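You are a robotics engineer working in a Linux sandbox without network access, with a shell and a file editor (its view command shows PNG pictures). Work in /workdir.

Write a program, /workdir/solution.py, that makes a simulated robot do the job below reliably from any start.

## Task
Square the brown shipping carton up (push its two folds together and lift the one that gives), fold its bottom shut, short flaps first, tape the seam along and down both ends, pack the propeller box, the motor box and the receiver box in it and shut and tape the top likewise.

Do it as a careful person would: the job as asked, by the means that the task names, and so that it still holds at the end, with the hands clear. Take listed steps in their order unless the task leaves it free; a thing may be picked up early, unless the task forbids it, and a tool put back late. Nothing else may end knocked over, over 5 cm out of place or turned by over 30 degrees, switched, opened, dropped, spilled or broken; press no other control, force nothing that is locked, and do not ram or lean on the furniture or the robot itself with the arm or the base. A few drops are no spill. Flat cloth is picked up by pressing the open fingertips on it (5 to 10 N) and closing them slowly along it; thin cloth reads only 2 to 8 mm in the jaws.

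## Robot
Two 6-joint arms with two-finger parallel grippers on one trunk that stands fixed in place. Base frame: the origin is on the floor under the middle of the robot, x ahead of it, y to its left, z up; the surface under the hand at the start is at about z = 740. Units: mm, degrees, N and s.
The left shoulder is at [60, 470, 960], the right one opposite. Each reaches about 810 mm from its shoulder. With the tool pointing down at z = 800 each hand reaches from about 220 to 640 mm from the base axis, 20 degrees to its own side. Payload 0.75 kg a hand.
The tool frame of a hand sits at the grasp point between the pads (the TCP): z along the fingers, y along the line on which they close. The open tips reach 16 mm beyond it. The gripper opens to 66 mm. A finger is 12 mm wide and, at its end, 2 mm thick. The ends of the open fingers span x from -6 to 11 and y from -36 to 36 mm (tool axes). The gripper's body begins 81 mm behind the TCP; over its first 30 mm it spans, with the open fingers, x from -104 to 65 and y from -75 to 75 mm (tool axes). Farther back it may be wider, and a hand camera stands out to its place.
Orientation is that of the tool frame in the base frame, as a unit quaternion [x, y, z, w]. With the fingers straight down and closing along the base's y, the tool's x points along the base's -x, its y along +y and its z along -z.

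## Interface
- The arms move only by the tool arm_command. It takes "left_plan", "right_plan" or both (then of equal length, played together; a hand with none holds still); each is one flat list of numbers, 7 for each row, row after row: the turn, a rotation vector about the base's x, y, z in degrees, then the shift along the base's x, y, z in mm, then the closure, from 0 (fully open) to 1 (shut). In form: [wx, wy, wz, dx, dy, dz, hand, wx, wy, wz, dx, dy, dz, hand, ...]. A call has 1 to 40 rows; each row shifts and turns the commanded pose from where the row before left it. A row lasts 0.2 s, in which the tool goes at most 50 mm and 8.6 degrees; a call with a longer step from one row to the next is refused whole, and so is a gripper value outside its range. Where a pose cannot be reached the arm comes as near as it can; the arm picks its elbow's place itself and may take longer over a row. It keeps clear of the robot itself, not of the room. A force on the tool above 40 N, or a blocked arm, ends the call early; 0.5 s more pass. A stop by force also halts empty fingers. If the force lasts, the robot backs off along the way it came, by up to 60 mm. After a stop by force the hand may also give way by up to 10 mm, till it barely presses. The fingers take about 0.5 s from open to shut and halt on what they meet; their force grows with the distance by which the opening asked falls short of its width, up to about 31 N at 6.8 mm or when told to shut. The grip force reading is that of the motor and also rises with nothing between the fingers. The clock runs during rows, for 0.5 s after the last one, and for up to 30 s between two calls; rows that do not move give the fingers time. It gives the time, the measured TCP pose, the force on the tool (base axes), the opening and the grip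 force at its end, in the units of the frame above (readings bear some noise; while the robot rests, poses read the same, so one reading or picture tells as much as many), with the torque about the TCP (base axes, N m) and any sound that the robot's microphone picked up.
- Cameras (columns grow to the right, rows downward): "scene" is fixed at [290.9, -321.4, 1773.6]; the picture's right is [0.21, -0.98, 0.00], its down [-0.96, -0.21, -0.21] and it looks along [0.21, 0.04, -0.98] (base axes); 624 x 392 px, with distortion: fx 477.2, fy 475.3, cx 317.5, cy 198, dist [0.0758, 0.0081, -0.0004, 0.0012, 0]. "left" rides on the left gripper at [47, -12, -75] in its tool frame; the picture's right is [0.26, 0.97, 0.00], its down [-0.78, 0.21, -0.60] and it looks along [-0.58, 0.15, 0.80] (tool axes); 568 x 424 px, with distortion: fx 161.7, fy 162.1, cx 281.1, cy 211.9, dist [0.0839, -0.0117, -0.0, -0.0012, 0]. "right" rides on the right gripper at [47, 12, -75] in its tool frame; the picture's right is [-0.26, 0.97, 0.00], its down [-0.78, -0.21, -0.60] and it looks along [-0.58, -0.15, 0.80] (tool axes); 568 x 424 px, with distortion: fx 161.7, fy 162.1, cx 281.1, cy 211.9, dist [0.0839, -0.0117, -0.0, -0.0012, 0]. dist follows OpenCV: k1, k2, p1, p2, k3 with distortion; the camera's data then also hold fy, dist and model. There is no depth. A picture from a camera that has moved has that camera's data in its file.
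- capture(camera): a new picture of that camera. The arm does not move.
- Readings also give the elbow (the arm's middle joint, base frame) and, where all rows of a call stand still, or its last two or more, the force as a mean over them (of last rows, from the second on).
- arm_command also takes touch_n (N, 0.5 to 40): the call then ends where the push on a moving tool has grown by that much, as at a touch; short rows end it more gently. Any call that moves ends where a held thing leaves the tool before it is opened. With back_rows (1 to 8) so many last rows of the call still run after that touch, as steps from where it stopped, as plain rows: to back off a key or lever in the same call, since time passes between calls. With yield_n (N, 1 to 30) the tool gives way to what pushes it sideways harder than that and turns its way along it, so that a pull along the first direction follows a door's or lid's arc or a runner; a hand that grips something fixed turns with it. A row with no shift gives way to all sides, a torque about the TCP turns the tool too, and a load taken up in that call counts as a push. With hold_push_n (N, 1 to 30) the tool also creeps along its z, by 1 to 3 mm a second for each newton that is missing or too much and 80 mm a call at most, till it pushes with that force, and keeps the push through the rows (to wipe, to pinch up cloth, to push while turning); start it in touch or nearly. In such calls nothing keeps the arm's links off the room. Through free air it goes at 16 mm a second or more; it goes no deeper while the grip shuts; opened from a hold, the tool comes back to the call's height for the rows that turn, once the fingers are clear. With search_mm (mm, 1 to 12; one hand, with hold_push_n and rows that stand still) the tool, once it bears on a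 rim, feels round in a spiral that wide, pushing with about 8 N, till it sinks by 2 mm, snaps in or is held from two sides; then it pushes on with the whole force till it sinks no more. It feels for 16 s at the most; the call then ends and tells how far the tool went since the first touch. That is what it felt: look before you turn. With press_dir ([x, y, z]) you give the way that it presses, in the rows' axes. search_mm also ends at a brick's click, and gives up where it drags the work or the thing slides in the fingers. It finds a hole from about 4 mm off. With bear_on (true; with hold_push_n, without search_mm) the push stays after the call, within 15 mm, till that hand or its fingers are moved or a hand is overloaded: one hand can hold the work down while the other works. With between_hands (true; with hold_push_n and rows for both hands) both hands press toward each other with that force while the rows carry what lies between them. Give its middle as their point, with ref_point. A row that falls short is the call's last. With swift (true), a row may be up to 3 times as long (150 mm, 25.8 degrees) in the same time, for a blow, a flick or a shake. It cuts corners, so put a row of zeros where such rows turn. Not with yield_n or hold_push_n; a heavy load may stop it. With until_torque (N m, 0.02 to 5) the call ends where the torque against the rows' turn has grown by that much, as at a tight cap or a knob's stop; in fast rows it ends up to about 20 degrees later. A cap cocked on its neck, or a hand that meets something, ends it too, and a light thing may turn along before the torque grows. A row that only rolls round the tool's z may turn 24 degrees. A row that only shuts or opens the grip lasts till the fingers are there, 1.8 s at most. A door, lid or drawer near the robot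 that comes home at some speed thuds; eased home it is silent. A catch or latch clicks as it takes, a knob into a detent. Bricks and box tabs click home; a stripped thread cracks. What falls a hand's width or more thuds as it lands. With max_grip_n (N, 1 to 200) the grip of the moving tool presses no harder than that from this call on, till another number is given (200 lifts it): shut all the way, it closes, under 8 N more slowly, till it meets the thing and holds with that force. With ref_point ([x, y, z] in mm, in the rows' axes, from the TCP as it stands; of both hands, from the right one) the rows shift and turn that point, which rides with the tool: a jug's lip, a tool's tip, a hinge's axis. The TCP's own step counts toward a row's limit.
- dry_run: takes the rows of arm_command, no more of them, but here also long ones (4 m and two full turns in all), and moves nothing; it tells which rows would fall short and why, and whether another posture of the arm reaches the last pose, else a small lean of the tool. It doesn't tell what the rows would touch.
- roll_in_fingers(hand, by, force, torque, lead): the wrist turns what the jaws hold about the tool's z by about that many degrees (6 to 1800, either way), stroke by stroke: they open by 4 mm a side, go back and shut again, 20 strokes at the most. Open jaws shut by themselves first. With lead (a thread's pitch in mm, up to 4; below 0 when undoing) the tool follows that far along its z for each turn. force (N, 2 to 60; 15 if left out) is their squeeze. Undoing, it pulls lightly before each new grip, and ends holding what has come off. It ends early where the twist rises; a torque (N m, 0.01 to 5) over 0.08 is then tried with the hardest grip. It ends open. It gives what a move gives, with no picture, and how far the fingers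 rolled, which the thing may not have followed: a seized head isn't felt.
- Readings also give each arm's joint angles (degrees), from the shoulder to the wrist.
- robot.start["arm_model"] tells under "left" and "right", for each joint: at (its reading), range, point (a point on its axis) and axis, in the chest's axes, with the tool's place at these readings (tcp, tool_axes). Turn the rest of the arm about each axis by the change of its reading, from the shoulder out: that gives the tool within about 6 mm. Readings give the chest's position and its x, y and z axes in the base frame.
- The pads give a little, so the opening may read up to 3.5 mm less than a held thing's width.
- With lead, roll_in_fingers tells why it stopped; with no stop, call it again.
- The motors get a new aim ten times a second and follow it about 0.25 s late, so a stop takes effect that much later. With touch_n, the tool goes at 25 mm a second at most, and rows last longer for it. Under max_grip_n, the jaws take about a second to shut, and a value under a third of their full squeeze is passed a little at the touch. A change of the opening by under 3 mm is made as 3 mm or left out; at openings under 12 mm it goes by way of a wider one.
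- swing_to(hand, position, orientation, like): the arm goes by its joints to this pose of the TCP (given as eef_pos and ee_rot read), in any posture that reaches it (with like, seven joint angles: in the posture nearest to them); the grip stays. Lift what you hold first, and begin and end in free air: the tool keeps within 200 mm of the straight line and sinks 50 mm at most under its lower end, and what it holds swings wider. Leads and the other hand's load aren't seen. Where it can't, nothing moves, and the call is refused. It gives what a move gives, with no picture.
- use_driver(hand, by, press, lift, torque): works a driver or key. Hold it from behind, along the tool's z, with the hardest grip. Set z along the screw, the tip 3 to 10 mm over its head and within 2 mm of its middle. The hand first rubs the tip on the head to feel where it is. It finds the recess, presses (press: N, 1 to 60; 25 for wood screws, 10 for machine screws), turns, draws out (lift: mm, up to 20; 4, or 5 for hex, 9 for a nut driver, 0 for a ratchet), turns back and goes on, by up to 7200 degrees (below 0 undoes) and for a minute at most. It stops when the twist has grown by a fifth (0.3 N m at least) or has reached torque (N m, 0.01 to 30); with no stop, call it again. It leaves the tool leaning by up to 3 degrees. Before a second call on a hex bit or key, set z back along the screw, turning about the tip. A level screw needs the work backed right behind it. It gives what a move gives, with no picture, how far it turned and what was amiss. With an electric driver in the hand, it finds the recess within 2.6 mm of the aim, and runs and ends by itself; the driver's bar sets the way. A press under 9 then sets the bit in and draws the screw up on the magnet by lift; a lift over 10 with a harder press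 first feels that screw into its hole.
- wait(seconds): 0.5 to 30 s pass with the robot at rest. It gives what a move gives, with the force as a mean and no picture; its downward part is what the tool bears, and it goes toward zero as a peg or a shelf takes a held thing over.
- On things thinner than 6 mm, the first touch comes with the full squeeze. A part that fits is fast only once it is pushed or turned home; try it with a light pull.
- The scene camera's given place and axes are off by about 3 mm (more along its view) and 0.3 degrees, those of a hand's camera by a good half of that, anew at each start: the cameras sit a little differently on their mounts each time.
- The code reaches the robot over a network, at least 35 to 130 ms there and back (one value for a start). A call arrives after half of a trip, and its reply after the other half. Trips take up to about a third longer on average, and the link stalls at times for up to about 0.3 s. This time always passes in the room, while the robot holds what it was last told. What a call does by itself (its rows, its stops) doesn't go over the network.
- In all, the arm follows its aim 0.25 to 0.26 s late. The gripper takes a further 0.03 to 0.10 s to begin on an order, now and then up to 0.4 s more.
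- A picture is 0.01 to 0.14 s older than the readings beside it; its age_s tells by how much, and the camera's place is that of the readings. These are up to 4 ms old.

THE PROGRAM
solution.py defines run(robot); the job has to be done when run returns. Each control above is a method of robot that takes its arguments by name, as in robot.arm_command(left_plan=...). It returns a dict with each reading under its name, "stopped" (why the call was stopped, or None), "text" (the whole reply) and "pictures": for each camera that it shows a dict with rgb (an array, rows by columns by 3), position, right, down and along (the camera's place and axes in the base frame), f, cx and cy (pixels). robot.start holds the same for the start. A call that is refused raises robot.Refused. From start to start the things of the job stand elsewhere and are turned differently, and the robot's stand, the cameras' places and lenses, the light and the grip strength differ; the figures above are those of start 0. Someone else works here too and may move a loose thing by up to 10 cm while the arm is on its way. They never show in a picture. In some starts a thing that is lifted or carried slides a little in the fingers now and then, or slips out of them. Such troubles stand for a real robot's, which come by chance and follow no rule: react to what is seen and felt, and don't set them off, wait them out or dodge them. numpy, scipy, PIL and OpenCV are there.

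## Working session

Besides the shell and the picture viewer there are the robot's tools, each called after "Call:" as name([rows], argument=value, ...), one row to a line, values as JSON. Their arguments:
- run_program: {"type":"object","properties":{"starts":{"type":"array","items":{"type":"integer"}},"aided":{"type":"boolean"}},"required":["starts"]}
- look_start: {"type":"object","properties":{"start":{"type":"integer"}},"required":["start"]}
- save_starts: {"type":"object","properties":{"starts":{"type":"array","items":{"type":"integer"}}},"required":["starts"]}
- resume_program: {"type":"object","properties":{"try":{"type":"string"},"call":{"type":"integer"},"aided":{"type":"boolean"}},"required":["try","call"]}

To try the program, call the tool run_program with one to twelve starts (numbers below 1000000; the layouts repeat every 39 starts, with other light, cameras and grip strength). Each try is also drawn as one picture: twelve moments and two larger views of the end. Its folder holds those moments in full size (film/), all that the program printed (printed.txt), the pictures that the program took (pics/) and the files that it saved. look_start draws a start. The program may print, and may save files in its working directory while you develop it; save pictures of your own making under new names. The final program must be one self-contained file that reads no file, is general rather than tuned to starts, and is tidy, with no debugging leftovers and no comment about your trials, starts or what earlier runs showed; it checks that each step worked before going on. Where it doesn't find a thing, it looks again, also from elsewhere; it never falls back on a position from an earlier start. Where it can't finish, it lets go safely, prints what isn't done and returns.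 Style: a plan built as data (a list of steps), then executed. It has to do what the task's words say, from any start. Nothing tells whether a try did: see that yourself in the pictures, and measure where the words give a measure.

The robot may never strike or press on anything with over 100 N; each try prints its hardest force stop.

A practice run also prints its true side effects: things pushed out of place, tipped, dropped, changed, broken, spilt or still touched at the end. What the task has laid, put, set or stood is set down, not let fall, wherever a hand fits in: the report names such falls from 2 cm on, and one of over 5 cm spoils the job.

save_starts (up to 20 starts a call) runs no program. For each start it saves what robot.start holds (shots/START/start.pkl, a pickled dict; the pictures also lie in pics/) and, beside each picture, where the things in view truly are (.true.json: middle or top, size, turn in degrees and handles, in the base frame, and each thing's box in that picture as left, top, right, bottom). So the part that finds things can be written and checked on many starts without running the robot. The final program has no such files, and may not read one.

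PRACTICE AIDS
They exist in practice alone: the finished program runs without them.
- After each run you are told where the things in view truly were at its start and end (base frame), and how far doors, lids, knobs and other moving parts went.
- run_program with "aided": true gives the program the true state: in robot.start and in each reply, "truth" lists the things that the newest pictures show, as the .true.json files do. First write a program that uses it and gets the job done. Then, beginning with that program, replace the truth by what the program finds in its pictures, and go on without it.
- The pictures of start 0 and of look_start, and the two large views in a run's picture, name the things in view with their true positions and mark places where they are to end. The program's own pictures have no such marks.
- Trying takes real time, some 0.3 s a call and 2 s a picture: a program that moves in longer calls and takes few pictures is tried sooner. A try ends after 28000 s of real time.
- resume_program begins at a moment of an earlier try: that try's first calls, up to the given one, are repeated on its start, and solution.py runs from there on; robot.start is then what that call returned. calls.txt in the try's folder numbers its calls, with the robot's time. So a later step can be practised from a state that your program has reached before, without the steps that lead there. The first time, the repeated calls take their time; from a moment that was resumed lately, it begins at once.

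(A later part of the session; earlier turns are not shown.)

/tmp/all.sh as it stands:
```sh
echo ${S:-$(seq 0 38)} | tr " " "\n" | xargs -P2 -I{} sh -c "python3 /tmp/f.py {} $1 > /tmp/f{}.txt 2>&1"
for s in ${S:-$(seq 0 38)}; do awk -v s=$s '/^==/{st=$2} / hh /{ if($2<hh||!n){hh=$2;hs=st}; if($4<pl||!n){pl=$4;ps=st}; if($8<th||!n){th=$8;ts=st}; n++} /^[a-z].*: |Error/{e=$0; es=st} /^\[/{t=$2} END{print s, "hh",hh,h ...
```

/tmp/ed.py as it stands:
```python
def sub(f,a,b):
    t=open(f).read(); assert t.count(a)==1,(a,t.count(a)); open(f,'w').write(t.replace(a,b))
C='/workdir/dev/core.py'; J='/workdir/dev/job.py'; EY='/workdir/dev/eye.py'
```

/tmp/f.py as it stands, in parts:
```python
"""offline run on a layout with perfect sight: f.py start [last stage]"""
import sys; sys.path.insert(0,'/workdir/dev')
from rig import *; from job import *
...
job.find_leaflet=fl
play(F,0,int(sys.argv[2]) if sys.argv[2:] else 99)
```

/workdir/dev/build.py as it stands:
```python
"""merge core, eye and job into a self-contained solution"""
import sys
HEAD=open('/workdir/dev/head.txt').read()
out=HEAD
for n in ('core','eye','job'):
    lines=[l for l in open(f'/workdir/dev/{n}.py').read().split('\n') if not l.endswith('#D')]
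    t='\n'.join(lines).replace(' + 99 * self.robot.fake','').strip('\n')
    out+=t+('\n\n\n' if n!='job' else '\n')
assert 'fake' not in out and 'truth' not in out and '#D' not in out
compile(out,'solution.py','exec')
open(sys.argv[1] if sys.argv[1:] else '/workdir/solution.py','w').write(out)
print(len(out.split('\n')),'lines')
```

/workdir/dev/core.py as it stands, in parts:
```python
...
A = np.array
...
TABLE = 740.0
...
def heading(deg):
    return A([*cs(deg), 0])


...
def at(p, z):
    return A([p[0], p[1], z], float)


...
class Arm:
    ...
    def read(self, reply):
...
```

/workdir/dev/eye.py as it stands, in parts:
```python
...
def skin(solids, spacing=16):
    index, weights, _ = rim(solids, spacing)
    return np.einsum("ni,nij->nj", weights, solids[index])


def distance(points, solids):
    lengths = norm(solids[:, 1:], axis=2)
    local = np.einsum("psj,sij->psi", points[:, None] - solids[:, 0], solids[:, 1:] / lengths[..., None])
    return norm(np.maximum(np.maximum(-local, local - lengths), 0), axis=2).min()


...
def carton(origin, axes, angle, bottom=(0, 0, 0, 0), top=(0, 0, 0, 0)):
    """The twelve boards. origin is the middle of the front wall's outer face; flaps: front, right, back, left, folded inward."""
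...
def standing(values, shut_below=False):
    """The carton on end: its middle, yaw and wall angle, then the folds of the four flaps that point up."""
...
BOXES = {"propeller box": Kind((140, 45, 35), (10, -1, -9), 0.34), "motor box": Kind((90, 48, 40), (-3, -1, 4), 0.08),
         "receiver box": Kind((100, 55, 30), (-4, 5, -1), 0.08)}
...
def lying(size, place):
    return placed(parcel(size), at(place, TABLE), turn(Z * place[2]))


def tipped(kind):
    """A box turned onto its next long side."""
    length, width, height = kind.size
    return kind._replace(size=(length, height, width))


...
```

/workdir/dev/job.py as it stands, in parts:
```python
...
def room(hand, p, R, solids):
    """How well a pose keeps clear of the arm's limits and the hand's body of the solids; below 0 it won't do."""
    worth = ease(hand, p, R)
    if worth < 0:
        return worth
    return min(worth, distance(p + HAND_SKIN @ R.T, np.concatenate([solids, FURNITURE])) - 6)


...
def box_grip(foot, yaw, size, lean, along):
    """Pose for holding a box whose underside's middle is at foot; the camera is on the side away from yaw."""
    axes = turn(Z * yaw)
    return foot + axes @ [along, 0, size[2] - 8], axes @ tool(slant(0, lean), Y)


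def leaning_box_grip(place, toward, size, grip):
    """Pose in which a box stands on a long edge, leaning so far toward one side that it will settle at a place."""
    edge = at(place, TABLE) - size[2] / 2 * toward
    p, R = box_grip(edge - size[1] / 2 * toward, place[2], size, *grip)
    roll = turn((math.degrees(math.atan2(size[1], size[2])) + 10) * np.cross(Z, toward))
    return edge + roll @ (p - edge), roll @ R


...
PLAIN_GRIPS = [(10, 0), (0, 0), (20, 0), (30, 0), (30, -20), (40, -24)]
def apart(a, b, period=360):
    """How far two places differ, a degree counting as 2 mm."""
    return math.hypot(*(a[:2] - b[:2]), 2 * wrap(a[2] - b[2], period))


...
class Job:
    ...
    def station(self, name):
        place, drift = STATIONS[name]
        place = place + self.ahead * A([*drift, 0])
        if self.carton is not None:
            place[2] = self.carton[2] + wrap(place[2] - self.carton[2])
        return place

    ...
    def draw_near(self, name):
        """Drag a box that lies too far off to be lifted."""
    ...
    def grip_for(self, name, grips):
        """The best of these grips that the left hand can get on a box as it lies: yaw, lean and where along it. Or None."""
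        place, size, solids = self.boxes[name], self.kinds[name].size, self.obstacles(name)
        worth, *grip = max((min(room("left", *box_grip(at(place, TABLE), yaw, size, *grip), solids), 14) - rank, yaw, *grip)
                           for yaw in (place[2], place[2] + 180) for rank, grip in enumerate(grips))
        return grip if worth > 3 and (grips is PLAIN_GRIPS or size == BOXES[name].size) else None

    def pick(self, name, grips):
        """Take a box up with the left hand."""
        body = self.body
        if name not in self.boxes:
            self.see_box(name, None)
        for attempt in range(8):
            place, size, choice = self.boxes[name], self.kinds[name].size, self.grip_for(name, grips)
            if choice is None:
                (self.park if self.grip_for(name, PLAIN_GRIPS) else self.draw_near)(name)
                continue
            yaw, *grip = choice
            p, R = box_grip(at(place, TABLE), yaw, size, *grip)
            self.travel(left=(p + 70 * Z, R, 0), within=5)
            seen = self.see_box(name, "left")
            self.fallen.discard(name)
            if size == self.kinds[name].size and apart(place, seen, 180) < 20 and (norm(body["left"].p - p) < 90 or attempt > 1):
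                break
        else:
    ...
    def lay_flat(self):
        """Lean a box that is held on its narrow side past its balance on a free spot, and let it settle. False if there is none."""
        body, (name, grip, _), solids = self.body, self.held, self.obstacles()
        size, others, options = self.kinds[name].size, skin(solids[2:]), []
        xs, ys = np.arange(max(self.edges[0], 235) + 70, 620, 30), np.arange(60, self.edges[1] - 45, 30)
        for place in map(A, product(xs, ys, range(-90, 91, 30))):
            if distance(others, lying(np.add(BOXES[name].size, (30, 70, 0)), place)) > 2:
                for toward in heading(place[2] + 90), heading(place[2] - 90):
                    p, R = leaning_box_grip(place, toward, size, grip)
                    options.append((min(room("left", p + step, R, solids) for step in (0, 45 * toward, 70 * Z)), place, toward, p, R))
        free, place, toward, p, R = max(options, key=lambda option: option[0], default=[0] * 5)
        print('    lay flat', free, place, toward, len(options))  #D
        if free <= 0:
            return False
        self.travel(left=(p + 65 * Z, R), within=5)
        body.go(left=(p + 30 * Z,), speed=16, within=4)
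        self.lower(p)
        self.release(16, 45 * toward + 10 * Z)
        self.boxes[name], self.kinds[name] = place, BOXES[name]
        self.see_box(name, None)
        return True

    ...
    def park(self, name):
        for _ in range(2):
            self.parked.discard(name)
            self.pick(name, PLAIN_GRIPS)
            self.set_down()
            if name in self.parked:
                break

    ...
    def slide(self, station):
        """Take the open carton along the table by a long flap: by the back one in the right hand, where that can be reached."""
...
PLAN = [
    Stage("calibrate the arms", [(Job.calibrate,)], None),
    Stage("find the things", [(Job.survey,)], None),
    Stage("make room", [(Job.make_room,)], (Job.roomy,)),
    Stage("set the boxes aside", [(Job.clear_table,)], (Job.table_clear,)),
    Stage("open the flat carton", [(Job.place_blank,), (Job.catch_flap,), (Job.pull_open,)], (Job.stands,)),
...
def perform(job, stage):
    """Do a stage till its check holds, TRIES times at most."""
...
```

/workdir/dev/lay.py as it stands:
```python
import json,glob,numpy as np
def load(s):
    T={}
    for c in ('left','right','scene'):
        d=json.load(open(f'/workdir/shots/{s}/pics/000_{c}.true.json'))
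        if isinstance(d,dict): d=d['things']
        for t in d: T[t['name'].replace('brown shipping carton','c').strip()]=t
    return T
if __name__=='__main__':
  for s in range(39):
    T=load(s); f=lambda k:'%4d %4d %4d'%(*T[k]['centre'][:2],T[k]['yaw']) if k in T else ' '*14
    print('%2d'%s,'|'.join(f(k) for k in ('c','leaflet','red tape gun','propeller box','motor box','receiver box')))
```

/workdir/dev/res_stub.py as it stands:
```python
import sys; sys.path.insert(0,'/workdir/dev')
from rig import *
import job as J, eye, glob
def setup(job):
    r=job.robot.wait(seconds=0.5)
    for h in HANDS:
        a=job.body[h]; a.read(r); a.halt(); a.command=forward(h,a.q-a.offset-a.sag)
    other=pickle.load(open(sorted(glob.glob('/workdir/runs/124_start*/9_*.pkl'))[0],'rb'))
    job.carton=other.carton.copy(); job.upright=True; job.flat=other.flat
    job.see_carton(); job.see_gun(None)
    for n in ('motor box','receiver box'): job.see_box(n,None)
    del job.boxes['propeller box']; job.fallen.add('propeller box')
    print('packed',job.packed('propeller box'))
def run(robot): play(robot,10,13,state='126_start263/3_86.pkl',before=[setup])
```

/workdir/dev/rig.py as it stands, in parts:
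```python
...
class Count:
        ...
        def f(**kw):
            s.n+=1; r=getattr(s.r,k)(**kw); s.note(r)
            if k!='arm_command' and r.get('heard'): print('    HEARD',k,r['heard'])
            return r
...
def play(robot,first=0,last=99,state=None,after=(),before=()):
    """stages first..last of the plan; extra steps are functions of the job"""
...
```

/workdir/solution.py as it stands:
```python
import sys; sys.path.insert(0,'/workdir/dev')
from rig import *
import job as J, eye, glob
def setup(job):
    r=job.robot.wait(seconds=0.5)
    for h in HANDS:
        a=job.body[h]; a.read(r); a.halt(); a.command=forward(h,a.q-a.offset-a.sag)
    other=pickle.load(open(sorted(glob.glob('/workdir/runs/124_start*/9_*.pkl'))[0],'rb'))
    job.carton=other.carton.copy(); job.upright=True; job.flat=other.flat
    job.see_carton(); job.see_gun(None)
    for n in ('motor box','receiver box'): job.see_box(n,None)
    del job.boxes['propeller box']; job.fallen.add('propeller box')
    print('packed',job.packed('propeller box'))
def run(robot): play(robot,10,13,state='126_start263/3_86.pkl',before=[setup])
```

```bash
cd /workdir; cp dev/solution_125.py solution.py; grep -v "cand" runs/127_start263/log.txt | cut -c1-200
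```

```text
   carton [ 377.6   -2.2 -180.5   92.   -28.2   -0.1  -30.8    1.6] 0.94
   gun 0 [ 469.5 -585.1   12.3] 1.05 [[465.0, -588.0, 769.0], 11.0, 0]
   box motor box [445.4 290.7   0.4] [[442.0, 291.0, 760.0], -180.0] [(np.float64(0.83), (90, 48, 40))]
   box receiver box [618.3 287.4  -0.1] [[614.0, 287.0, 755.0], -1.0] [(np.float64(0.92), (100, 55, 30))]
   carton [ 377.6   -2.3 -180.5   92.   -28.3   -0.1  -30.7    1.7] 0.94
    inside 0.0 0.0
[94 548s]  L p[339 39 991] e[-1 -1 -9] r[1 1 0] F[-12 14 -4] w66
    inside 0.0 0.0
[96 549s]  L p[300 24 995] e[0 -1 -5] r[0 0 0] F[13 -18 4] w66
    inside 0.0 0.0
packed False
#### 10 pack the propeller box
== slide packing
== pack propeller box
[98 554s]  L p[236 443 1050] e[-4 3 0] r[0 -1 0] F[4 0 6] w66
   box propeller box [384.4 199.7  52.8] [[380.0, 200.0, 762.0], 53.0] [(np.float64(0.46), (140, 45, 35)), (np.float64(0.7), (140, 35, 45))]
[100 558s]  L p[381 202 848] e[-3 2 1] r[-1 0 0] F[-7 5 2] w66
   box propeller box [382.8 202.1  53. ] [[380.0, 200.0, 762.0], 53.0] [(np.float64(0.93), (140, 35, 45)), (np.float64(0.49), (140, 45, 35))]
[102 561s]  L p[383 203 807] e[0 1 0] r[0 0 0] F[2 -1 3] w66
[103 562s]  L p[383 204 775] e[0 2 -2] r[0 0 0] F[2 -1 3] w66
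[104 564s]  L p[381 203 775] e[-2 1 -2] r[1 0 0] F[0 0 0] w34
[105 565s]  L p[382 202 844] e[0 0 -3] r[1 0 0] F[0 0 -6] w34
    lay flat 20.866122851898353 [322. 150.   0.] [0. 1. 0.] 188
[106 569s]  L p[319 143 839] e[-3 0 -3] r[1 0 0] F[1 0 3] w34
[107 570s]  L p[320 143 806] e[-2 -1 -1] r[0 0 0] F[-5 4 3] w34
[108 572s]  L p[321 143 803] e[-1 0 -1] r[0 0 0] F[-2 0 3] w34
[109 572s]  L p[320 144 800] e[-2 1 0] r[0 0 0] F[-6 4 3] w34
[110 573s]  L p[323 143 797] e[1 0 1] r[0 0 0] F[-6 3 3] w34
[111 574s]  L p[322 143 794] e[0 0 1] r[0 0 0] F[-5 3 4] w34
[112 575s]  L p[323 143 791] e[1 0 2] r[0 0 0] F[-4 2 4] w34
[113 576s]  L p[323 143 787] e[1 0 2] r[0 0 0] F[-4 3 4] w34
[114 576s]  L p[323 143 783] e[1 0 1] r[0 0 0] F[-4 4 4] w34
[115 578s]  L p[325 142 780] e[3 -1 2] r[0 0 0] F[-2 2 4] w34
    lowered 3.6 1.9
[116 579s]  L p[324 142 780] e[2 -2 2] r[0 0 0] F[-3 2 3] w52
[117 581s]  L p[322 188 859] e[0 0 1] r[0 0 0] F[-2 0 -5] w52
[118 585s]  L p[236 439 1052] e[-4 -1 2] r[0 0 0] F[0 0 -6] w52
   box propeller box [330.3 150.9   2. ] [[321.0, 151.0, 757.0], 1.0] [(np.float64(0.49), (140, 45, 35))]
[120 588s]  L p[290 189 997] e[0 -1 -3] r[0 1 0] F[-7 6 -3] w66
   box propeller box [323.5 152.7   2.1] [[321.0, 151.0, 757.0], 1.0] [(np.float64(1.0), (140, 45, 35))]
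pack the propeller box: the propeller box is out of reach
[122 590s]  L p[290 189 996] e[1 -1 -1] r[0 0 0] F[-7 6 -4] w66
[123 592s]  L p[300 190 1070] e[2 1 0] r[0 1 0] F[-8 7 -6] w66
[124 595s]  L p[233 439 1053] e[-7 -1 3] r[0 0 0] F[3 -1 4] w66
== packed propeller box
   carton [ 377.6   -2.3 -180.5   92.1  -28.3   -0.1  -30.7    1.6] 0.88
    inside 0.0 0.0
[127 599s]  L p[349 44 985] e[9 4 -15] r[0 1 1] F[-12 14 -5] w66
    inside 0.0 0.0
[129 600s]  L p[302 22 995] e[2 -3 -5] r[0 0 0] F[12 -18 5] w66
    inside 0.0 0.0
== slide packing
== pack propeller box
pack the propeller box: the propeller box is out of reach
[131 602s]  L p[303 23 995] e[1 1 0] r[0 0 0] F[0 1 -3] w66
[132 606s]  L p[235 438 1054] e[-5 -2 4] r[0 -2 0] F[3 0 5] w66
== packed propeller box
   carton [ 377.6   -2.3 -180.5   92.1  -28.4   -0.1  -30.7    1.6] 0.88
    inside 0.0 0.0
[135 610s]  L p[346 42 991] e[6 2 -9] r[0 1 0] F[-12 15 -6] w66
    inside 0.0 0.0
[137 611s]  L p[301 23 994] e[1 -2 -6] r[0 0 0] F[13 -17 3] w66
    inside 0.0 0.0
== slide packing
== pack propeller box
pack the propeller box: the propeller box is out of reach
[139 613s]  L p[302 24 994] e[0 0 0] r[0 0 0] F[-2 2 -3] w66
[140 617s]  L p[235 439 1057] e[-5 -1 7] r[0 -1 0] F[4 -2 5] w66
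== packed propeller box
   carton [ 377.6   -2.3 -180.5   92.1  -28.3   -0.1  -30.7    1.6] 0.88
    inside 0.0 0.0
[143 621s]  L p[349 40 986] e[9 0 -14] r[0 1 1] F[-13 14 -5] w66
    inside 0.0 0.0
[145 622s]  L p[301 25 995] e[1 0 -5] r[0 0 0] F[12 -18 3] w66
    inside 0.0 0.0
== slide packing
== pack propeller box
pack the propeller box: the propeller box is out of reach
[147 624s]  L p[302 26 993] e[0 1 -2] r[0 0 0] F[13 -19 4] w66
[148 628s]  L p[233 443 1053] e[-7 3 3] r[0 -1 0] F[4 -1 5] w66
== packed propeller box
   carton [ 377.6   -2.2 -180.5   92.   -28.3   -0.1  -30.7    1.6] 0.88
    inside 0.0 0.0
[151 632s]  L p[339 35 989] e[-1 -5 -11] r[0 1 0] F[-11 14 -5] w66
    inside 0.0 0.0
[153 634s]  L p[301 26 994] e[1 1 -6] r[0 0 0] F[12 -17 5] w66
    inside 0.0 0.0
== slide packing
== pack propeller box
pack the propeller box: the propeller box is out of reach
FAILED pack the propeller box
[155 635s]  L p[302 26 994] e[1 0 -1] r[0 0 0] F[10 -12 2] w66
[156 639s]  L p[233 442 1051] e[-7 2 1] r[0 -1 0] F[2 -2 4] w66
```

```bash
cd /workdir; sed -n '/^def pressing/,/^def limb/p;/^def wall_grips/,/^PACKING/p' dev/job.py; sed -n '/^STATIONS/,/^class Job/p' dev/job.py; sed -n '/    def slide/,/    def fold_long/p' dev/job.py; sed -n '/^Stage/,/^PLAN/p' dev/job.py
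```

```text
def pressing(spot, yaw, lean, width=SPAN):
    """Pose in which both fingertips stand on a spot, leaning toward a bearing."""
    R = leaning(heading(yaw), lean, heading(yaw + 90))
    return at(spot - TIP * R[:, 2], spot[2] + lowest(R, width)), R, 1 - width / SPAN


def reaching(hand, spot, width=SPAN, yaw=None):
    """The pose for pressing on a spot that leans away from the shoulder no more than the reach asks."""
    yaw = bearing(spot - SHOULDER[hand]) if yaw is None else yaw
    return max((pressing(spot, yaw, lean, width) for lean in range(0, 65, 5)), key=lambda pose: min(ease(hand, *pose[:2]), 12))


# Where along the carton the hands pinch its long bottom flaps, how far from the crease, and how they are fanned there.
BACK_AT, FRONT_AT, PINCH, BACK_FAN, FRONT_FAN = 175, 88, 78, 4, 28


def flap_grip(hinge, axes, outward, bend, fan, reach):
    """Pose for pinching a long bottom flap; outward is +1 for the back one and -1 for the front one."""
    u, n, h = axes.T
    k, s = cs(bend)
    along, normal = -k * n + outward * s * h, s * n + outward * k * h
    k, s = cs(fan)
    return hinge + reach * along, tool(-k * along - outward * s * u, -normal)


HAND_BODY = A([block((-28, 28), (-69, 69), (-81, -60)), block((-35, 35), (-78, 78), (-105, -81)),
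               block((-104, -30), (-22, 22), (-145, -100)), block((35, 65), (-27, 27), (-100, -65)),
               block((-32, 32), (-35, 35), (-215, -105))])
FINGERS = A([block((-8, 12), (-42, 42), (-20, 16)), block((-22, 22), (-60, 60), (-60, -20))])
HAND_SKIN = skin(HAND_BODY)


def room(hand, p, R, solids):
    """How well a pose keeps clear of the arm's limits and the hand's body of the solids; below 0 it won't do."""
    worth = ease(hand, p, R)
    if worth < 0:
        return worth
    return min(worth, distance(p + HAND_SKIN @ R.T, np.concatenate([solids, FURNITURE])) - 6)


def roomiest(ways, solids):
    """Of these ways for the right hand, the first that has ample room, or else the one with the most; and its room."""
    rooms = [min(20, *(room("right", p, R, solids) for p, R, *_ in way)) for way in ways]
    return ways[np.argmax(rooms)], max(rooms)


def limb(hand, q, load):
def wall_grips(place, height, roll, push=0, gap=0):
    """Both hands' open fingertips on the long walls, rolled about the line between them."""
    across, grips = heading(place[2] + 90), {}
    for hand, side in SIDE.items():
        inward = side * across
        R = turn(roll * across) @ tool(inward, np.cross(inward, Z)) @ turn(-9 * cs(roll)[0] * Y)
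        grips[hand] = at(place, height) - (SHORT / 2 + BOARD + gap) * inward - R @ [3.5, 0, TIP], R, 0, push * inward
    return grips


def box_grip(foot, yaw, size, lean, along):
    """Pose for holding a box whose underside's middle is at foot; the camera is on the side away from yaw."""
    axes = turn(Z * yaw)
    return foot + axes @ [along, 0, size[2] - 8], axes @ tool(slant(0, lean), Y)


def leaning_box_grip(place, toward, size, grip):
    """Pose in which a box stands on a long edge, leaning so far toward one side that it will settle at a place."""
    edge = at(place, TABLE) - size[2] / 2 * toward
    p, R = box_grip(edge - size[1] / 2 * toward, place[2], size, *grip)
    roll = turn((math.degrees(math.atan2(size[1], size[2])) + 10) * np.cross(Z, toward))
    return edge + roll @ (p - edge), roll @ R


def drags(hand, size, place):
    """Ways to draw a box toward the left shoulder, by its end or from behind: first and last pose, closure, pull, merit."""
    foot = at(place, TABLE)
    home, out = bearing(SHOULDER["left"] - foot), level(foot - SHOULDER[hand])
    for yaw, lean in product((place[2], place[2] + 180), (20, 30, 40, 45, 50)):
        p, R = box_grip(foot, yaw, size, lean, 22 - size[0] / 2)
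        for swing, length in product((0, 25, 50), (60, 110)):
            pull = length * heading(home + swing)
            yield (p, R), (p + pull, R), 0, pull, 3
        R, end = (leaning(out, angle, np.cross(Z, out)) for angle in (lean, lean - 18))
        normal = heading(yaw + 90)
        beyond, pull = size[1] / 2 + 15 + 8 * (R[:, 2] @ normal) / -R[2, 2], -85 * normal
        for along in (-34, -17, 0, 17, 34):
            tips = foot + along * heading(yaw) + beyond * normal + (size[2] - 8) * Z
            yield (tips - R @ [3.5, 0, TIP], R), (tips + pull - 6 * Z - end @ [3.5, 0, TIP], end), 0.9, pull, -abs(along) / 10


# The boxes go across the middle of the carton, two below and one on top, so that the short flaps can swing past them.
# For each: the hand's lean and how far from the box's middle it holds, then the box's way (along, across, up).
PACKING = {"propeller box": ((25, 46), [(12, 0, 205), (23, 3, 60), (23, 3, 7)]),
STATIONS = {"flat": ((431, 35, -88), (1, 0)), "short flaps": ((352, 30, -131), (0.5, 0.6)), "seam": ((370, -100, 160), (0.8, 0)),
            "turning": ((400, -30, 180), (0.3, 0)), "packing": ((380, 0, 180), (0.6, 0))}
NUDGE = 42
CARTON_DOUBT = (20, 20, 8, 10, 8, 8, 8, 8)


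# ---------------------------------------------------------------- the job

class Job:
    def slide(self, station):
        """Take the open carton along the table by a long flap: by the back one in the right hand, where that can be reached."""
        body, goal, height = self.body, self.station(station), self.rim_middle()[2]
        if max(self.carton[[4, 6]]) > 20 or (norm(self.carton[:2] - goal[:2]) < 12 and abs(self.carton[2] - goal[2]) < 3.5):
            return
        places = np.linspace(self.carton[:3], goal, 5)

        def grips(outward, along, fan, roll):
            """From over the flap at the start to over it at the goal."""
            for (x, y, yaw), reach in zip(places[[0, 0, 1, 2, 3, 4, 4]], (112, 72, 72, 72, 72, 72, 112)):
                hinge = A([x, y, height]) + outward * (SHORT + BOARD) / 2 * heading(yaw + self.carton[3]) + along * heading(yaw)
                p, R = flap_grip(hinge, carton_axes(yaw, 90), outward, -self.carton[5 + outward], fan, reach)
                yield p, R @ turn(roll * Z)

        def worth(choice):
            return min(25, *(ease(choice[0], *pose) for pose in grips(*choice[1:]))) - abs(choice[3]) / 20 - abs(choice[2]) / 20

        choice = max(product(["right"], [1], [0], range(0, 50, 5), [0]), key=worth)
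        if worth(choice) < 0:
            choice = max(product(HANDS, (1, -1), (0, -60, 60), range(-45, 46, 15), (0, 180)), key=worth)
        print('    slide', choice, worth(choice))  #D
        hand, way = choice[0], list(grips(*choice[1:]))
        self.approach(**{hand: (*way[0], 0)})
        body.go(**{hand: way[1]}, speed=15)
        body.move(**{hand: (None, None, 1)}, hold=3)
        if body[hand].width < 1.5:
            raise Trouble("the fingers missed the flap")
        body.move(**{hand: way[2:-1]}, speed=16)
        body.move(**{hand: (None, None, 0.3)}, hold=2)
        body.move(**{hand: way[-1]}, speed=20)
        self.carton[:3] = goal
        if apart(self.see_carton(), goal) > 25:
            raise Trouble("the carton did not follow the hand")

    def fold_long(self):
Stage = namedtuple("Stage", "title steps check")
SEAL = [(Job.slide, "seam"), (Job.fold_long,), (Job.take_gun,), (Job.tape,), (Job.return_gun,)]
PACK = {name: Stage(f"pack the {name}", [(Job.slide, "packing"), (Job.pack, name)], (Job.packed, name)) for name in BOXES}
PLAN = [
```

```bash
cd /workdir; cat > /tmp/e7.py <<'EOF'
exec(open('/tmp/ed.py').read())
sub(J,'''                (self.park if self.grip_for(name, PLAIN_GRIPS) else self.draw_near)(name)
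''','''                self.make_handy(name)
''')
sub(J,'''    def pick(self, name, grips):''','''    def make_handy(self, name):
        """Bring a box to where it can be taken: park it anew, with the carton slid aside if need be, or drag it nearer."""
        place = self.boxes[name]
        if self.grip_for(name, PLAIN_GRIPS):
            self.park(name)
        elif self.upright and apart(self.carton, self.station("seam")) > 50 and place[1] > self.carton[1] and (
                distance(skin(lying(self.kinds[name].size, place)), standing(self.carton, True)) < 90):
            self.slide("seam")
            self.park(name)
            self.slide("packing")
        else:
            self.draw_near(name)

    def pick(self, name, grips):''')
sub(J,'''            if distance(others, lying(np.add(BOXES[name].size, (30, 70, 0)), place)) > 2:
                for toward in heading(place[2] + 90), heading(place[2] - 90):
                    p, R = leaning_box_grip(place, toward, size, grip)
                    options.append((min(room("left", p + step, R, solids) for step in (0, 45 * toward, 70 * Z)), place, toward, p, R))
''','''            if distance(others, lying(np.add(flat, (30, 70, 0)), place)) > 2:
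                afterward = room("left", *box_grip(at(place, TABLE), place[2], flat, *PLAIN_GRIPS[0]), solids) - 5
                for toward in heading(place[2] + 90), heading(place[2] - 90):
                    p, R = leaning_box_grip(place, toward, size, grip)
                    free = min(afterward, *(room("left", p + step, R, solids) for step in (0, 45 * toward, 70 * Z)))
                    options.append((free, place, toward, p, R))
''')
sub(J,"size, others, options = self.kinds[name].size, skin(solids[2:]), []","size, flat, others, options = self.kinds[name].size, BOXES[name].size, skin(solids[2:]), []")
EOF
python3 /tmp/e7.py; sed -n '/^def apart/,/^def together/p' dev/job.py
cat > /tmp/lf.py <<'EOF'
"""where can lay_flat work in the pack stage, and where does make_handy lead"""
import sys; sys.path.insert(0,'/workdir/dev')
exec(open('/tmp/f.py').read().replace('play(F,0,int(sys.argv[2]) if sys.argv[2:] else 99)',''))
def fall(job):
    name='propeller box'; job.boxes[name]=A(eval(os.environ['PL']),float); job.kinds[name]=eye.tipped(BOXES[name]) if 'SIDE' in os.environ else BOXES[name]
    print('#### fallen'); print('RESULT',perform(job,PLAN[10]))
play(F,0,9,after=[fall])
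EOF
(SIDE=1 PL="[380,200,53]" python3 /tmp/lf.py 29 > /tmp/l1.txt 2>&1 &) ; SIDE=1 PL="[340,130,10]" python3 /tmp/lf.py 5 > /tmp/l2.txt 2>&1; sleep 5; for f in /tmp/l1.txt /tmp/l2.txt; do sed -n '/#### fallen/,$p' $f | grep -v "^\[\| hh "; done
```

```text
def apart(a, b, period=360):
    """How far two places differ, a degree counting as 2 mm."""
    return math.hypot(*(a[:2] - b[:2]), 2 * wrap(a[2] - b[2], period))


def together(stages):
#### fallen
== slide packing
== pack propeller box
    lay flat 8.431430683651342 [318. 210. -30.] [0.5 0.9 0. ] 204
    lowered 0 0.0
    lowered 0 0.0
    glimpse [0. 0. 0. 0.] 1 0.98
    lowered 0 -0.0
== packed propeller box
   carton [ 380.    0. -180.   89.  -31.    0.  -31.    0.] 1
RESULT True
ALL DONE
#### fallen
== slide packing
== pack propeller box
    slide ('right', 1, 0, 0, 0) 22.271268739273506
    glimpse [0. 0. 0. 0.] 1 0.91
   carton [ 370. -100. -200.   89.  -31.    0.  -31.    0.] 1
    lay flat 13.62143658132436 [395. 120. -30.] [0.5 0.9 0. ] 630
    lowered 0 0.0
    lowered 0 0.0
    slide ('right', 1, 0, 0, 0) 22.271268739273506
    glimpse [0. 0. 0. 0.] 1 0.89
   carton [ 380.    0. -180.   89.  -31.    0.  -31.    0.] 1
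    glimpse [0. 0. 0. 0.] 1 0.72
    lowered 0 -0.0
== packed propeller box
   carton [ 380.    0. -180.   89.  -31.    0.  -31.    0.] 1
RESULT True
ALL DONE
```

```bash
cd /workdir; cat > /tmp/e8.py <<'EOF'
exec(open('/tmp/ed.py').read())
sub(J,'''        place = self.boxes[name]
        if self.grip_for(name, PLAIN_GRIPS):
            self.park(name)
        elif self.upright and apart(self.carton, self.station("seam")) > 50 and place[1] > self.carton[1] and (
                distance(skin(lying(self.kinds[name].size, place)), standing(self.carton, True)) < 90):
            self.slide("seam")
            self.park(name)
            self.slide("packing")
        else:
''','''        grip = self.grip_for(name, PLAIN_GRIPS)
        beside = self.upright and self.station("seam")[1] + 50 < self.carton[1] < self.boxes[name][1]
        if beside and (grip is None or self.kinds[name] != BOXES[name]):
            self.slide("seam")
            self.park(name)
            self.slide("packing")
        elif grip:
            self.park(name)
        else:
''')
EOF
python3 /tmp/e8.py; sed -i 's/play(robot,10,13/play(robot,10,10/' dev/res_stub.py; cp dev/res_stub.py solution.py
```

```text
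(no output)
```

Call:
resume_program(try="125_start263", call=295, aided=true)

```text
start 263: the program ran to its end; ended at 702 s after 109 calls; force stops 0; side effects: none; picture: runs/128_start263/film.png
truly, at the start (base frame, mm): brown shipping carton middle [435.0, -155.0, 742.0], turned -90.0 degrees; propeller box middle [376.0, 180.0, 757.0], turned 4.0 degrees; brown shipping carton inside top [390.0, -155.0, 828.0], turned -90.0 degrees; motor box middle [456.0, 53.0, 760.0], turned 74.0 degrees; receiver box middle [642.0, 71.0, 755.0], turned -21.0 degrees; brown shipping carton back wall middle [435.0, -325.0, 752.0], turned to 178.0 degrees (shut 90.0, open 0.0); brown shipping carton back bottom flap middle [341.0, -325.0, 752.0], turned to 0.0 degrees (shut 90.0, open 0.0); brown shipping carton back top flap middle [529.0, -325.0, 752.0], turned to 0.0 degrees (shut 90.0, open 0.0); brown shipping carton left wall middle [435.0, -120.0, 749.0], turned to 2.0 degrees (shut 90.0, open 0.0); brown shipping carton front bottom flap middle [341.0, -155.0, 742.0], turned to 0.0 degrees (shut 90.0, open 0.0); brown shipping carton front top flap middle [529.0, -155.0, 742.0], turned to 0.0 degrees (shut 90.0, open 0.0); brown shipping carton left bottom flap middle [345.0, -120.0, 749.0], turned to 0.0 degrees (shut 90.0, open 0.0); brown shipping carton left top flap middle [525.0, -120.0, 749.0], turned to 0.0 degrees (shut 90.0, open 0.0); red tape gun middle [454.0, -596.0, 769.0], turned 10.0 degrees; leaflet middle [814.0, -240.0, 873.0], turned -90.0 degrees
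truly, at the end (base frame, mm): brown shipping carton middle [377.0, 81.0, 792.0], turned -1.0 degrees; propeller box middle [356.0, -7.0, 764.0], turned 92.0 degrees; brown shipping carton inside top [375.0, -5.0, 748.0], turned -1.0 degrees; motor box middle [442.0, 291.0, 760.0], turned 180.0 degrees; receiver box middle [614.0, 287.0, 755.0], turned -1.0 degrees; brown shipping carton front top flap middle [377.0, 104.0, 880.0], turned to -30.7 degrees (shut 90.0, open 0.0); brown shipping carton back top flap middle [380.0, -114.0, 881.0], turned to -30.0 degrees (shut 90.0, open 0.0); red tape gun middle [465.0, -588.0, 769.0], turned 11.0 degrees
truly, parts that move: brown shipping carton back wall turns from 90 (shut) to 0 (open) degrees: 178 at the start, 92.2 to 178 on the way, 92.2 at the end; brown shipping carton back bottom flap turns from 90 (shut) to 0 (open) degrees: 0 at the start, 0 to 90 on the way, 90 at the end; brown shipping carton back top flap turns from 90 (shut) to 0 (open) degrees: 0 at the start, -31 to 0 on the way, -30 at the end; brown shipping carton left wall turns from 90 (shut) to 0 (open) degrees: 2 at the start, 2 to 87.8 on the way, 87.8 at the end; brown shipping carton front bottom flap turns from 90 (shut) to 0 (open) degrees: 0 at the start, 0 to 90.3 on the way, 90.2 at the end; brown shipping carton front top flap turns from 90 (shut) to 0 (open) degrees: 0 at the start, -31 to 0 on the way, -30.7 at the end; brown shipping carton left bottom flap turns from 90 (shut) to 0 (open) degrees: 0 at the start, 0 to 90 on the way, 90 at the end; brown shipping carton left top flap turns from 90 (shut) to 0 (open) degrees: 0 at the start, -1.1 to 0 on the way, -1.1 at the end
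```

```bash
cd /workdir; grep -v "cand\|^\[" runs/128_start263/log.txt | cut -c1-200 | tail -32; python3 dev/build.py; python3 dev/unused.py; cp solution.py dev/solution_129.py; cp dev/job.py dev/job_129.py; cp dev/eye.py dev/eye_129.py; wc -l solution.py; python3 -c "import solution"; S="22 5" NOISE=1 NEAR=12 sh /tmp/all.sh
```

```text
   box motor box [445.4 290.6   0.2] [[442.0, 291.0, 760.0], -180.0] [(np.float64(0.83), (90, 48, 40))]
   box receiver box [618.2 287.4   0.1] [[614.0, 287.0, 755.0], -1.0] [(np.float64(0.93), (100, 55, 30))]
   carton [ 377.6   -2.2 -180.5   92.1  -28.3   -0.1  -30.7    1.6] 0.94
    inside 0.0 0.0
    inside 0.0 0.0
    inside 0.0 0.0
packed False
#### 10 pack the propeller box
== slide packing
== pack propeller box
   box propeller box [384.6 199.6  52.9] [[380.0, 200.0, 762.0], 53.0] [(np.float64(0.46), (140, 45, 35)), (np.float64(0.69), (140, 35, 45))]
    slide ('right', 1, 0, 0, 0) 22.905100411519275
    glimpse [ 0.  0. -0. -0.] 0.92 0.99
   carton [ 371.6 -105.5 -200.3   92.1  -28.1   -0.1  -30.6    2. ] 0.95
   box propeller box [383.4 202.9  53.2] [[380.0, 200.0, 762.0], 53.0] [(np.float64(1.0), (140, 35, 45)), (np.float64(0.45), (140, 45, 35))]
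    lay flat 17.80874370678248 [322. 150.   0.] [0. 1. 0.] 568
    lowered 4.0 1.6
   box propeller box [328.2 154.4   0.4] [[324.0, 135.0, 767.0], 179.0] [(np.float64(0.88), (140, 45, 35))]
   box propeller box [328.5 156.3  -0.4] [[324.0, 135.0, 767.0], 179.0] [(np.float64(0.88), (140, 45, 35))]
    lowered 3.7 0.7
    slide ('right', 1, 0, 0, 0) 23.21496063832
    glimpse [ 0.  -0.1  0.  -0. ] 0.92 0.99
   carton [ 383.5   -2.8 -180.8   92.   -27.9   -0.1  -30.7    1.7] 0.97
   box propeller box [308.7 289.6  -0.5] [[307.0, 288.0, 757.0], 0.0] [(np.float64(1.0), (140, 45, 35))]
    glimpse [-0.   0.3 -0.  -0.1] 0.91 0.53
    lowered 5.3 -1.3
    truth [377.0, 81.0, 792.0] -1.0 90 BBF=90 fBF=90 LBF=90 RBF=90 BTF=-30 fTF=-31 BW=92 LW=88 RW=88
    BOX prop 22.9 1 1 174
== packed propeller box
   carton [ 383.5   -2.9 -180.7   92.   -28.    -0.1  -30.7    1.7] 0.97
    inside 1.12 1.0
ALL DONE
2242 lines
once: ['run', '__getitem__']
attr unused set()
long []
['    """What counts as a box\'s surface: its hue, or print and glare that are brighter than the table\'s grey."""', '            print(f"{stage.title}: it did not work")', '            print(f"{stage.title}: {trouble}")', '            print("Not done:", "; ".join(left.title for left in PLAN[index:]))', '        print("Done:", stage.title)']
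2241 solution.py
22 hh 11 catch_flap plat 10 catch_flap leaf -32 make_room 822s]  
5 hh 12 catch_flap plat 14 tape leaf -18 make_room 816s]  
```

```bash
cd /workdir; sed -n '/lay flat/,/slide/p' runs/128_start263/log.txt | cut -c1-170; ls runs/128_start263/pics/*.png | xargs -n1 basename | tr '\n' ' '
```

```text
    lay flat 17.80874370678248 [322. 150.   0.] [0. 1. 0.] 568
[118 590s]  L p[326 142 842] e[4 -1 0] r[0 0 0] F[6 -4 -7] w34
[119 591s]  L p[325 143 808] e[3 0 0] r[0 0 0] F[1 0 4] w34
[120 592s]  L p[324 142 805] e[2 -1 1] r[0 0 0] F[2 -1 4] w34
[121 593s]  L p[322 143 801] e[0 0 0] r[0 0 0] F[-2 2 4] w34
[122 594s]  L p[323 142 797] e[1 -1 1] r[0 0 0] F[-4 4 4] w34
[123 595s]  L p[324 141 794] e[2 -2 2] r[0 0 0] F[-4 4 4] w34
[124 596s]  L p[324 141 791] e[2 -2 2] r[0 0 0] F[-5 5 4] w34
[125 596s]  L p[323 141 787] e[1 -2 2] r[0 0 0] F[-4 3 4] w34
[126 597s]  L p[323 141 783] e[1 -2 2] r[0 0 0] F[-5 4 5] w34
[127 598s]  L p[324 141 779] e[2 -2 2] r[0 0 0] F[-3 4 4] w34
    lowered 4.0 1.6
[128 599s]  L p[325 140 780] e[3 -3 2] r[0 0 0] F[-2 2 4] w52
[129 601s]  L p[325 186 860] e[3 -2 2] r[0 0 0] F[0 2 -6] w52
[130 606s]  L p[235 437 1057] e[-5 -3 7] r[0 0 0] F[0 -1 -5] w52
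      cand [328.2 154.4   0.4] 0.88 1.0 1.0
      cand [328.3 154.4   0.4] 0.88 1.0 1.0
   box propeller box [328.2 154.4   0.4] [[324.0, 135.0, 767.0], 179.0] [(np.float64(0.88), (140, 45, 35))]
[132 613s]  L p[331 158 829] e[3 4 -8] r[0 0 1] F[-5 6 2] w66
[133 614s]  L p[330 156 833] e[1 2 -4] r[0 0 0] F[0 -2 -5] w66
      cand [328.5 156.3  -0.4] 0.88 1.0 1.0
      cand [328.5 156.3  -0.4] 0.88 1.0 1.0
   box propeller box [328.5 156.3  -0.4] [[324.0, 135.0, 767.0], 179.0] [(np.float64(0.88), (140, 45, 35))]
[135 616s]  L p[328 155 798] e[0 -1 1] r[0 0 0] F[1 -1 2] w66
[136 617s]  L p[329 156 797] e[1 -1 0] r[0 0 0] F[1 -2 3] w66
[137 618s]  L p[327 159 766] e[-1 2 -1] r[0 0 0] F[0 0 2] w66
[138 620s]  L p[329 156 767] e[0 0 0] r[0 0 0] F[-6 6 1] w43
[139 621s]  L p[328 158 835] e[-1 2 -2] r[0 0 0] F[0 0 -6] w43
[140 628s]  L p[312 290 833] e[0 0 1] r[0 1 0] F[6 -6 -4] w43
[141 629s]  L p[311 291 797] e[-1 1 0] r[0 0 0] F[1 -2 4] w43
[142 630s]  L p[312 290 793] e[0 0 0] r[0 0 0] F[0 0 1] w43
[143 631s]  L p[311 291 789] e[-1 1 0] r[0 0 0] F[1 0 3] w43
[144 632s]  L p[311 290 785] e[-1 0 -1] r[0 0 0] F[0 0 3] w43
[145 632s]  L p[312 290 781] e[0 0 -1] r[0 0 0] F[1 -1 3] w43
[146 633s]  L p[312 291 778] e[0 1 0] r[0 0 0] F[1 -1 3] w43
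[147 634s]  L p[312 290 775] e[0 0 1] r[0 0 0] F[1 -1 4] w43
[148 635s]  L p[311 289 772] e[-1 -1 1] r[0 0 0] F[2 -2 4] w43
[149 636s]  L p[311 290 768] e[-1 0 1] r[0 0 0] F[2 -1 4] w43
    lowered 3.7 0.7
[150 637s]  L p[311 290 768] e[-1 0 1] r[0 0 0] F[2 -2 3] w66
[151 639s]  L p[313 289 840] e[1 -1 3] r[0 0 0] F[-2 0 -6] w66
    slide ('right', 1, 0, 0, 0) 23.21496063832
341_scene.png 342_scene.png 343_scene.png 344_scene.png 345_scene.png 346_scene.png 348_left.png 350_left.png 352_scene.png 354_scene.png 363_scene.png 365_left.png 385_scene.png 388_left.png 408_scene.png 417_scene.png 419_left.png 427_scene.png 447_scene.png 449_scene.png 450_scene.png 
```

Call:
run_program(starts=[269,270,271,272,273,274,275,276,277,278,279,280])

```text
start 269: the program ran to its end; ended at 907 s after 524 calls; force stops 0; side effects: none; picture: runs/129_start269/film.png
truly, at the start (base frame, mm): brown shipping carton middle [327.0, -186.0, 742.0], turned -90.0 degrees; propeller box middle [414.0, 185.0, 757.0], turned 87.0 degrees; brown shipping carton inside top [282.0, -186.0, 828.0], turned -90.0 degrees; motor box middle [315.0, 72.0, 760.0], turned 92.0 degrees; receiver box middle [497.0, 21.0, 755.0], turned 102.0 degrees; brown shipping carton left wall middle [327.0, -151.0, 749.0], turned to 2.0 degrees (shut 90.0, open 0.0); brown shipping carton left bottom flap middle [237.0, -150.0, 749.0], turned to 0.0 degrees (shut 90.0, open 0.0); brown shipping carton front bottom flap middle [233.0, -186.0, 742.0], turned to 0.0 degrees (shut 90.0, open 0.0); brown shipping carton left top flap middle [417.0, -151.0, 749.0], turned to 0.0 degrees (shut 90.0, open 0.0); brown shipping carton front top flap middle [421.0, -186.0, 742.0], turned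 to 0.0 degrees (shut 90.0, open 0.0); brown shipping carton back wall middle [326.0, -356.0, 752.0], turned to 178.0 degrees (shut 90.0, open 0.0); brown shipping carton back bottom flap middle [232.0, -355.0, 752.0], turned to 0.0 degrees (shut 90.0, open 0.0); brown shipping carton back top flap middle [420.0, -356.0, 752.0], turned to 0.0 degrees (shut 90.0, open 0.0)
truly, at the end (base frame, mm): brown shipping carton middle [392.0, -22.0, 792.0], turned -19.0 degrees; red tape gun middle [434.0, -557.0, 769.0], turned 6.0 degrees; brown shipping carton back wall middle [340.0, -187.0, 792.0], turned to 92.1 degrees (shut 90.0, open 0.0); brown shipping carton back top flap middle [354.0, -147.0, 843.0], turned to 90.1 degrees (shut 90.0, open 0.0); brown shipping carton left top flap middle [292.0, -77.0, 836.0], turned to 94.7 degrees (shut 90.0, open 0.0); brown shipping carton right top flap middle [440.0, -132.0, 837.0], turned to 93.2 degrees (shut 90.0, open 0.0)
truly, parts that move: brown shipping carton left wall turns from 90 (shut) to 0 (open) degrees: 2 at the start, 2 to 135 on the way, 87.9 at the end; brown shipping carton left bottom flap turns from 90 (shut) to 0 (open) degrees: 0 at the start, -0.1 to 158.8 on the way, 89.8 at the end; brown shipping carton front bottom flap turns from 90 (shut) to 0 (open) degrees: 0 at the start, -7.7 to 90.4 on the way, 90 at the end; brown shipping carton left top flap turns from 90 (shut) to 0 (open) degrees: 0 at the start, -1.3 to 161.2 on the way, 94.7 at the end; brown shipping carton front top flap turns from 90 (shut) to 0 (open) degrees: 0 at the start, -62.7 to 90.4 on the way, 90.4 at the end; brown shipping carton back wall turns from 90 (shut) to 0 (open) degrees: 178 at the start, 45 to 178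 on the way, 92.1 at the end; brown shipping carton back bottom flap turns from 90 (shut) to 0 (open) degrees: 0 at the start, -63.9 to 90.4 on the way, 90 at the end; brown shipping carton back top flap turns from 90 (shut) to 0 (open) degrees: 0 at the start, -61.5 to 90.4 on the way, 90.1 at the end
Done: calibrate the arms
Done: find the things
Done: make room
Done: set the boxes aside
Done: open the flat carton
Done: square the carton up
Done: fold the bottom's short flaps
Done: shut and tape the bottom
Done: turn the carton over
Done: spread the top's long flaps
Done: pack the propeller box
Done: pack the motor box
Done: push the two boxes together
Done: pack the receiver box
Done: fold the top's short flaps
Done: shut and tape the top
Done: put the tape gun back and clear the hands

start 270: the program ran to its end; ended at 141 s after 99 calls; force stops 0; side effects: none; picture: runs/129_start270/film.png
truly, at the start (base frame, mm): brown shipping carton middle [498.0, -176.0, 742.0], turned -95.0 degrees; propeller box middle [655.0, 156.0, 757.0], turned -73.0 degrees; brown shipping carton inside top [454.0, -172.0, 828.0], turned -95.0 degrees; motor box middle [520.0, 51.0, 760.0], turned 27.0 degrees; receiver box middle [526.0, 170.0, 755.0], turned 171.0 degrees; brown shipping carton left bottom flap middle [412.0, -133.0, 749.0], turned to 0.0 degrees (shut 90.0, open 0.0); brown shipping carton front bottom flap middle [405.0, -167.0, 742.0], turned to 0.0 degrees (shut 90.0, open 0.0); brown shipping carton back bottom flap middle [389.0, -337.0, 752.0], turned to 0.0 degrees (shut 90.0, open 0.0); brown shipping carton left wall middle [501.0, -141.0, 749.0], turned to 2.0 degrees (shut 90.0, open 0.0); brown shipping carton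 back wall middle [482.0, -345.0, 752.0], turned to 178.0 degrees (shut 90.0, open 0.0); brown shipping carton left top flap middle [591.0, -150.0, 749.0], turned to 0.0 degrees (shut 90.0, open 0.0); brown shipping carton front top flap middle [592.0, -185.0, 742.0], turned to 0.0 degrees (shut 90.0, open 0.0)
truly, at the end (base frame, mm): brown shipping carton middle [498.0, -176.0, 742.0], turned -95.0 degrees; propeller box middle [711.0, 157.0, 757.0], turned -74.0 degrees; brown shipping carton inside top [454.0, -172.0, 828.0], turned -95.0 degrees; motor box middle [447.0, 294.0, 760.0], turned -180.0 degrees; receiver box middle [340.0, 292.0, 755.0], turned -180.0 degrees; brown shipping carton back bottom flap middle [389.0, -337.0, 752.0], turned to 0.0 degrees (shut 90.0, open 0.0); brown shipping carton back wall middle [482.0, -345.0, 752.0], turned to 178.0 degrees (shut 90.0, open 0.0); brown shipping carton front bottom flap middle [405.0, -167.0, 742.0], turned to 0.0 degrees (shut 90.0, open 0.0)
truly, parts that move: brown shipping carton left bottom flap turns from 90 (shut) to 0 (open) degrees: 0 at the start, 0 to 0 on the way, 0 at the end; brown shipping carton front bottom flap turns from 90 (shut) to 0 (open) degrees: 0 at the start, 0 to 0 on the way, 0 at the end; brown shipping carton back bottom flap turns from 90 (shut) to 0 (open) degrees: 0 at the start, 0 to 0 on the way, 0 at the end; brown shipping carton left wall turns from 90 (shut) to 0 (open) degrees: 2 at the start, 2 to 2 on the way, 2 at the end; brown shipping carton back wall turns from 90 (shut) to 0 (open) degrees: 178 at the start, 178 to 178 on the way, 178 at the end; brown shipping carton left top flap turns from 90 (shut) to 0 (open) degrees: 0 at the start,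 0 to 0 on the way, 0 at the end; brown shipping carton front top flap turns from 90 (shut) to 0 (open) degrees: 0 at the start, 0 to 0 on the way, 0 at the end; brown shipping carton back top flap turns from 90 (shut) to 0 (open) degrees: 0 at the start, 0 to 0 on the way, 0 at the end
Done: calibrate the arms
Done: find the things
Done: make room
set the boxes aside: the propeller box is out of reach
set the boxes aside: the propeller box is out of reach
set the boxes aside: the propeller box is out of reach
set the boxes aside: the propeller box is out of reach
set the boxes aside: the propeller box is out of reach
Not done: set the boxes aside; open the flat carton; square the carton up; fold the bottom's short flaps; shut and tape the bottom; turn the carton over; spread the top's long flaps; pack the propeller box; pack the motor box; push the two boxes together; pack the receiver box; fold the top's short flaps; shut and tape the top; put the tape gun back and clear the hands

start 271: the program ran to its end; ended at 890 s after 524 calls; force stops 0; side effects: none; picture: runs/129_start271/film.png
truly, at the start (base frame, mm): brown shipping carton middle [412.0, -127.0, 742.0], turned -75.0 degrees; propeller box middle [481.0, 236.0, 757.0], turned -87.0 degrees; brown shipping carton inside top [369.0, -139.0, 828.0], turned -75.0 degrees; motor box middle [380.0, 141.0, 760.0], turned 101.0 degrees; receiver box middle [542.0, 84.0, 755.0], turned 57.0 degrees; brown shipping carton left bottom flap middle [316.0, -117.0, 749.0], turned to 0.0 degrees (shut 90.0, open 0.0); brown shipping carton front bottom flap middle [322.0, -152.0, 742.0], turned to 0.0 degrees (shut 90.0, open 0.0); brown shipping carton left wall middle [403.0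, -93.0, 749.0], turned to 2.0 degrees (shut 90.0, open 0.0); brown shipping carton left top flap middle [490.0, -69.0, 749.0], turned to 0.0 degrees (shut 90.0, open 0.0); brown shipping carton front top flap middle [503.0, -102.0, 742.0], turned to 0.0 degrees (shut 90.0, open 0.0); brown shipping carton back bottom flap middle [367.0, -315.0, 752.0], turned to 0.0 degrees (shut 90.0, open 0.0); brown shipping carton back wall middle [458.0, -290.0, 752.0], turned to 178.0 degrees (shut 90.0, open 0.0); brown shipping carton back top flap middle [548.0, -265.0, 752.0], turned to 0.0 degrees (shut 90.0, open 0.0)
truly, at the end (base frame, mm): brown shipping carton middle [391.0, -23.0, 792.0], turned -20.0 degrees; brown shipping carton back wall middle [337.0, -188.0, 792.0], turned to 92.2 degrees (shut 90.0, open 0.0); brown shipping carton back top flap middle [352.0, -147.0, 843.0], turned to 90.1 degrees (shut 90.0, open 0.0); brown shipping carton right top flap middle [438.0, -134.0, 837.0], turned to 93.2 degrees (shut 90.0, open 0.0); brown shipping carton left top flap middle [291.0, -77.0, 835.0], turned to 95.5 degrees (shut 90.0, open 0.0); red tape gun middle [504.0, -578.0, 769.0], turned 4.0 degrees; brown shipping carton front top flap middle [376.0, -63.0, 843.0], turned to 90.4 degrees (shut 90.0, open 0.0)
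truly, parts that move: brown shipping carton left bottom flap turns from 90 (shut) to 0 (open) degrees: 0 at the start, -1.4 to 158.9 on the way, 89.8 at the end; brown shipping carton front bottom flap turns from 90 (shut) to 0 (open) degrees: 0 at the start, -7 to 90.4 on the way, 90 at the end; brown shipping carton left wall turns from 90 (shut) to 0 (open) degrees: 2 at the start, 2 to 135 on the way, 87.8 at the end; brown shipping carton left top flap turns from 90 (shut) to 0 (open) degrees: 0 at the start, -1 to 162.7 on the way, 95.5 at the end; brown shipping carton front top flap turns from 90 (shut) to 0 (open) degrees: 0 at the start, -62.9 to 90.4 on the way, 90.4 at the end; brown shipping carton back bottom flap turns from 90 (shut) to 0 (open) degrees: 0 at the start, -62.1 to 90.4 on the way, 90 at the end; brown shipping carton back wall turns from 90 (shut) to 0 (open) degrees: 178 at the start, 45 to 178 on the way, 92.2 at the end; brown shipping carton back top flap turns from 90 (shut) to 0 (open) degrees: 0 at the start, -63.8 to 90.4 on the way, 90.1 at the end
Done: calibrate the arms
Done: find the things
Done: make room
Done: set the boxes aside
Done: open the flat carton
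Done: square the carton up
Done: fold the bottom's short flaps
Done: shut and tape the bottom
Done: turn the carton over
Done: spread the top's long flaps
Done: pack the propeller box
Done: pack the motor box
Done: push the two boxes together
Done: pack the receiver box
Done: fold the top's short flaps
Done: shut and tape the top
Done: put the tape gun back and clear the hands

start 272: the program ran to its end; ended at 942 s after 550 calls; force stops 0; side effects: none; picture: runs/129_start272/film.png
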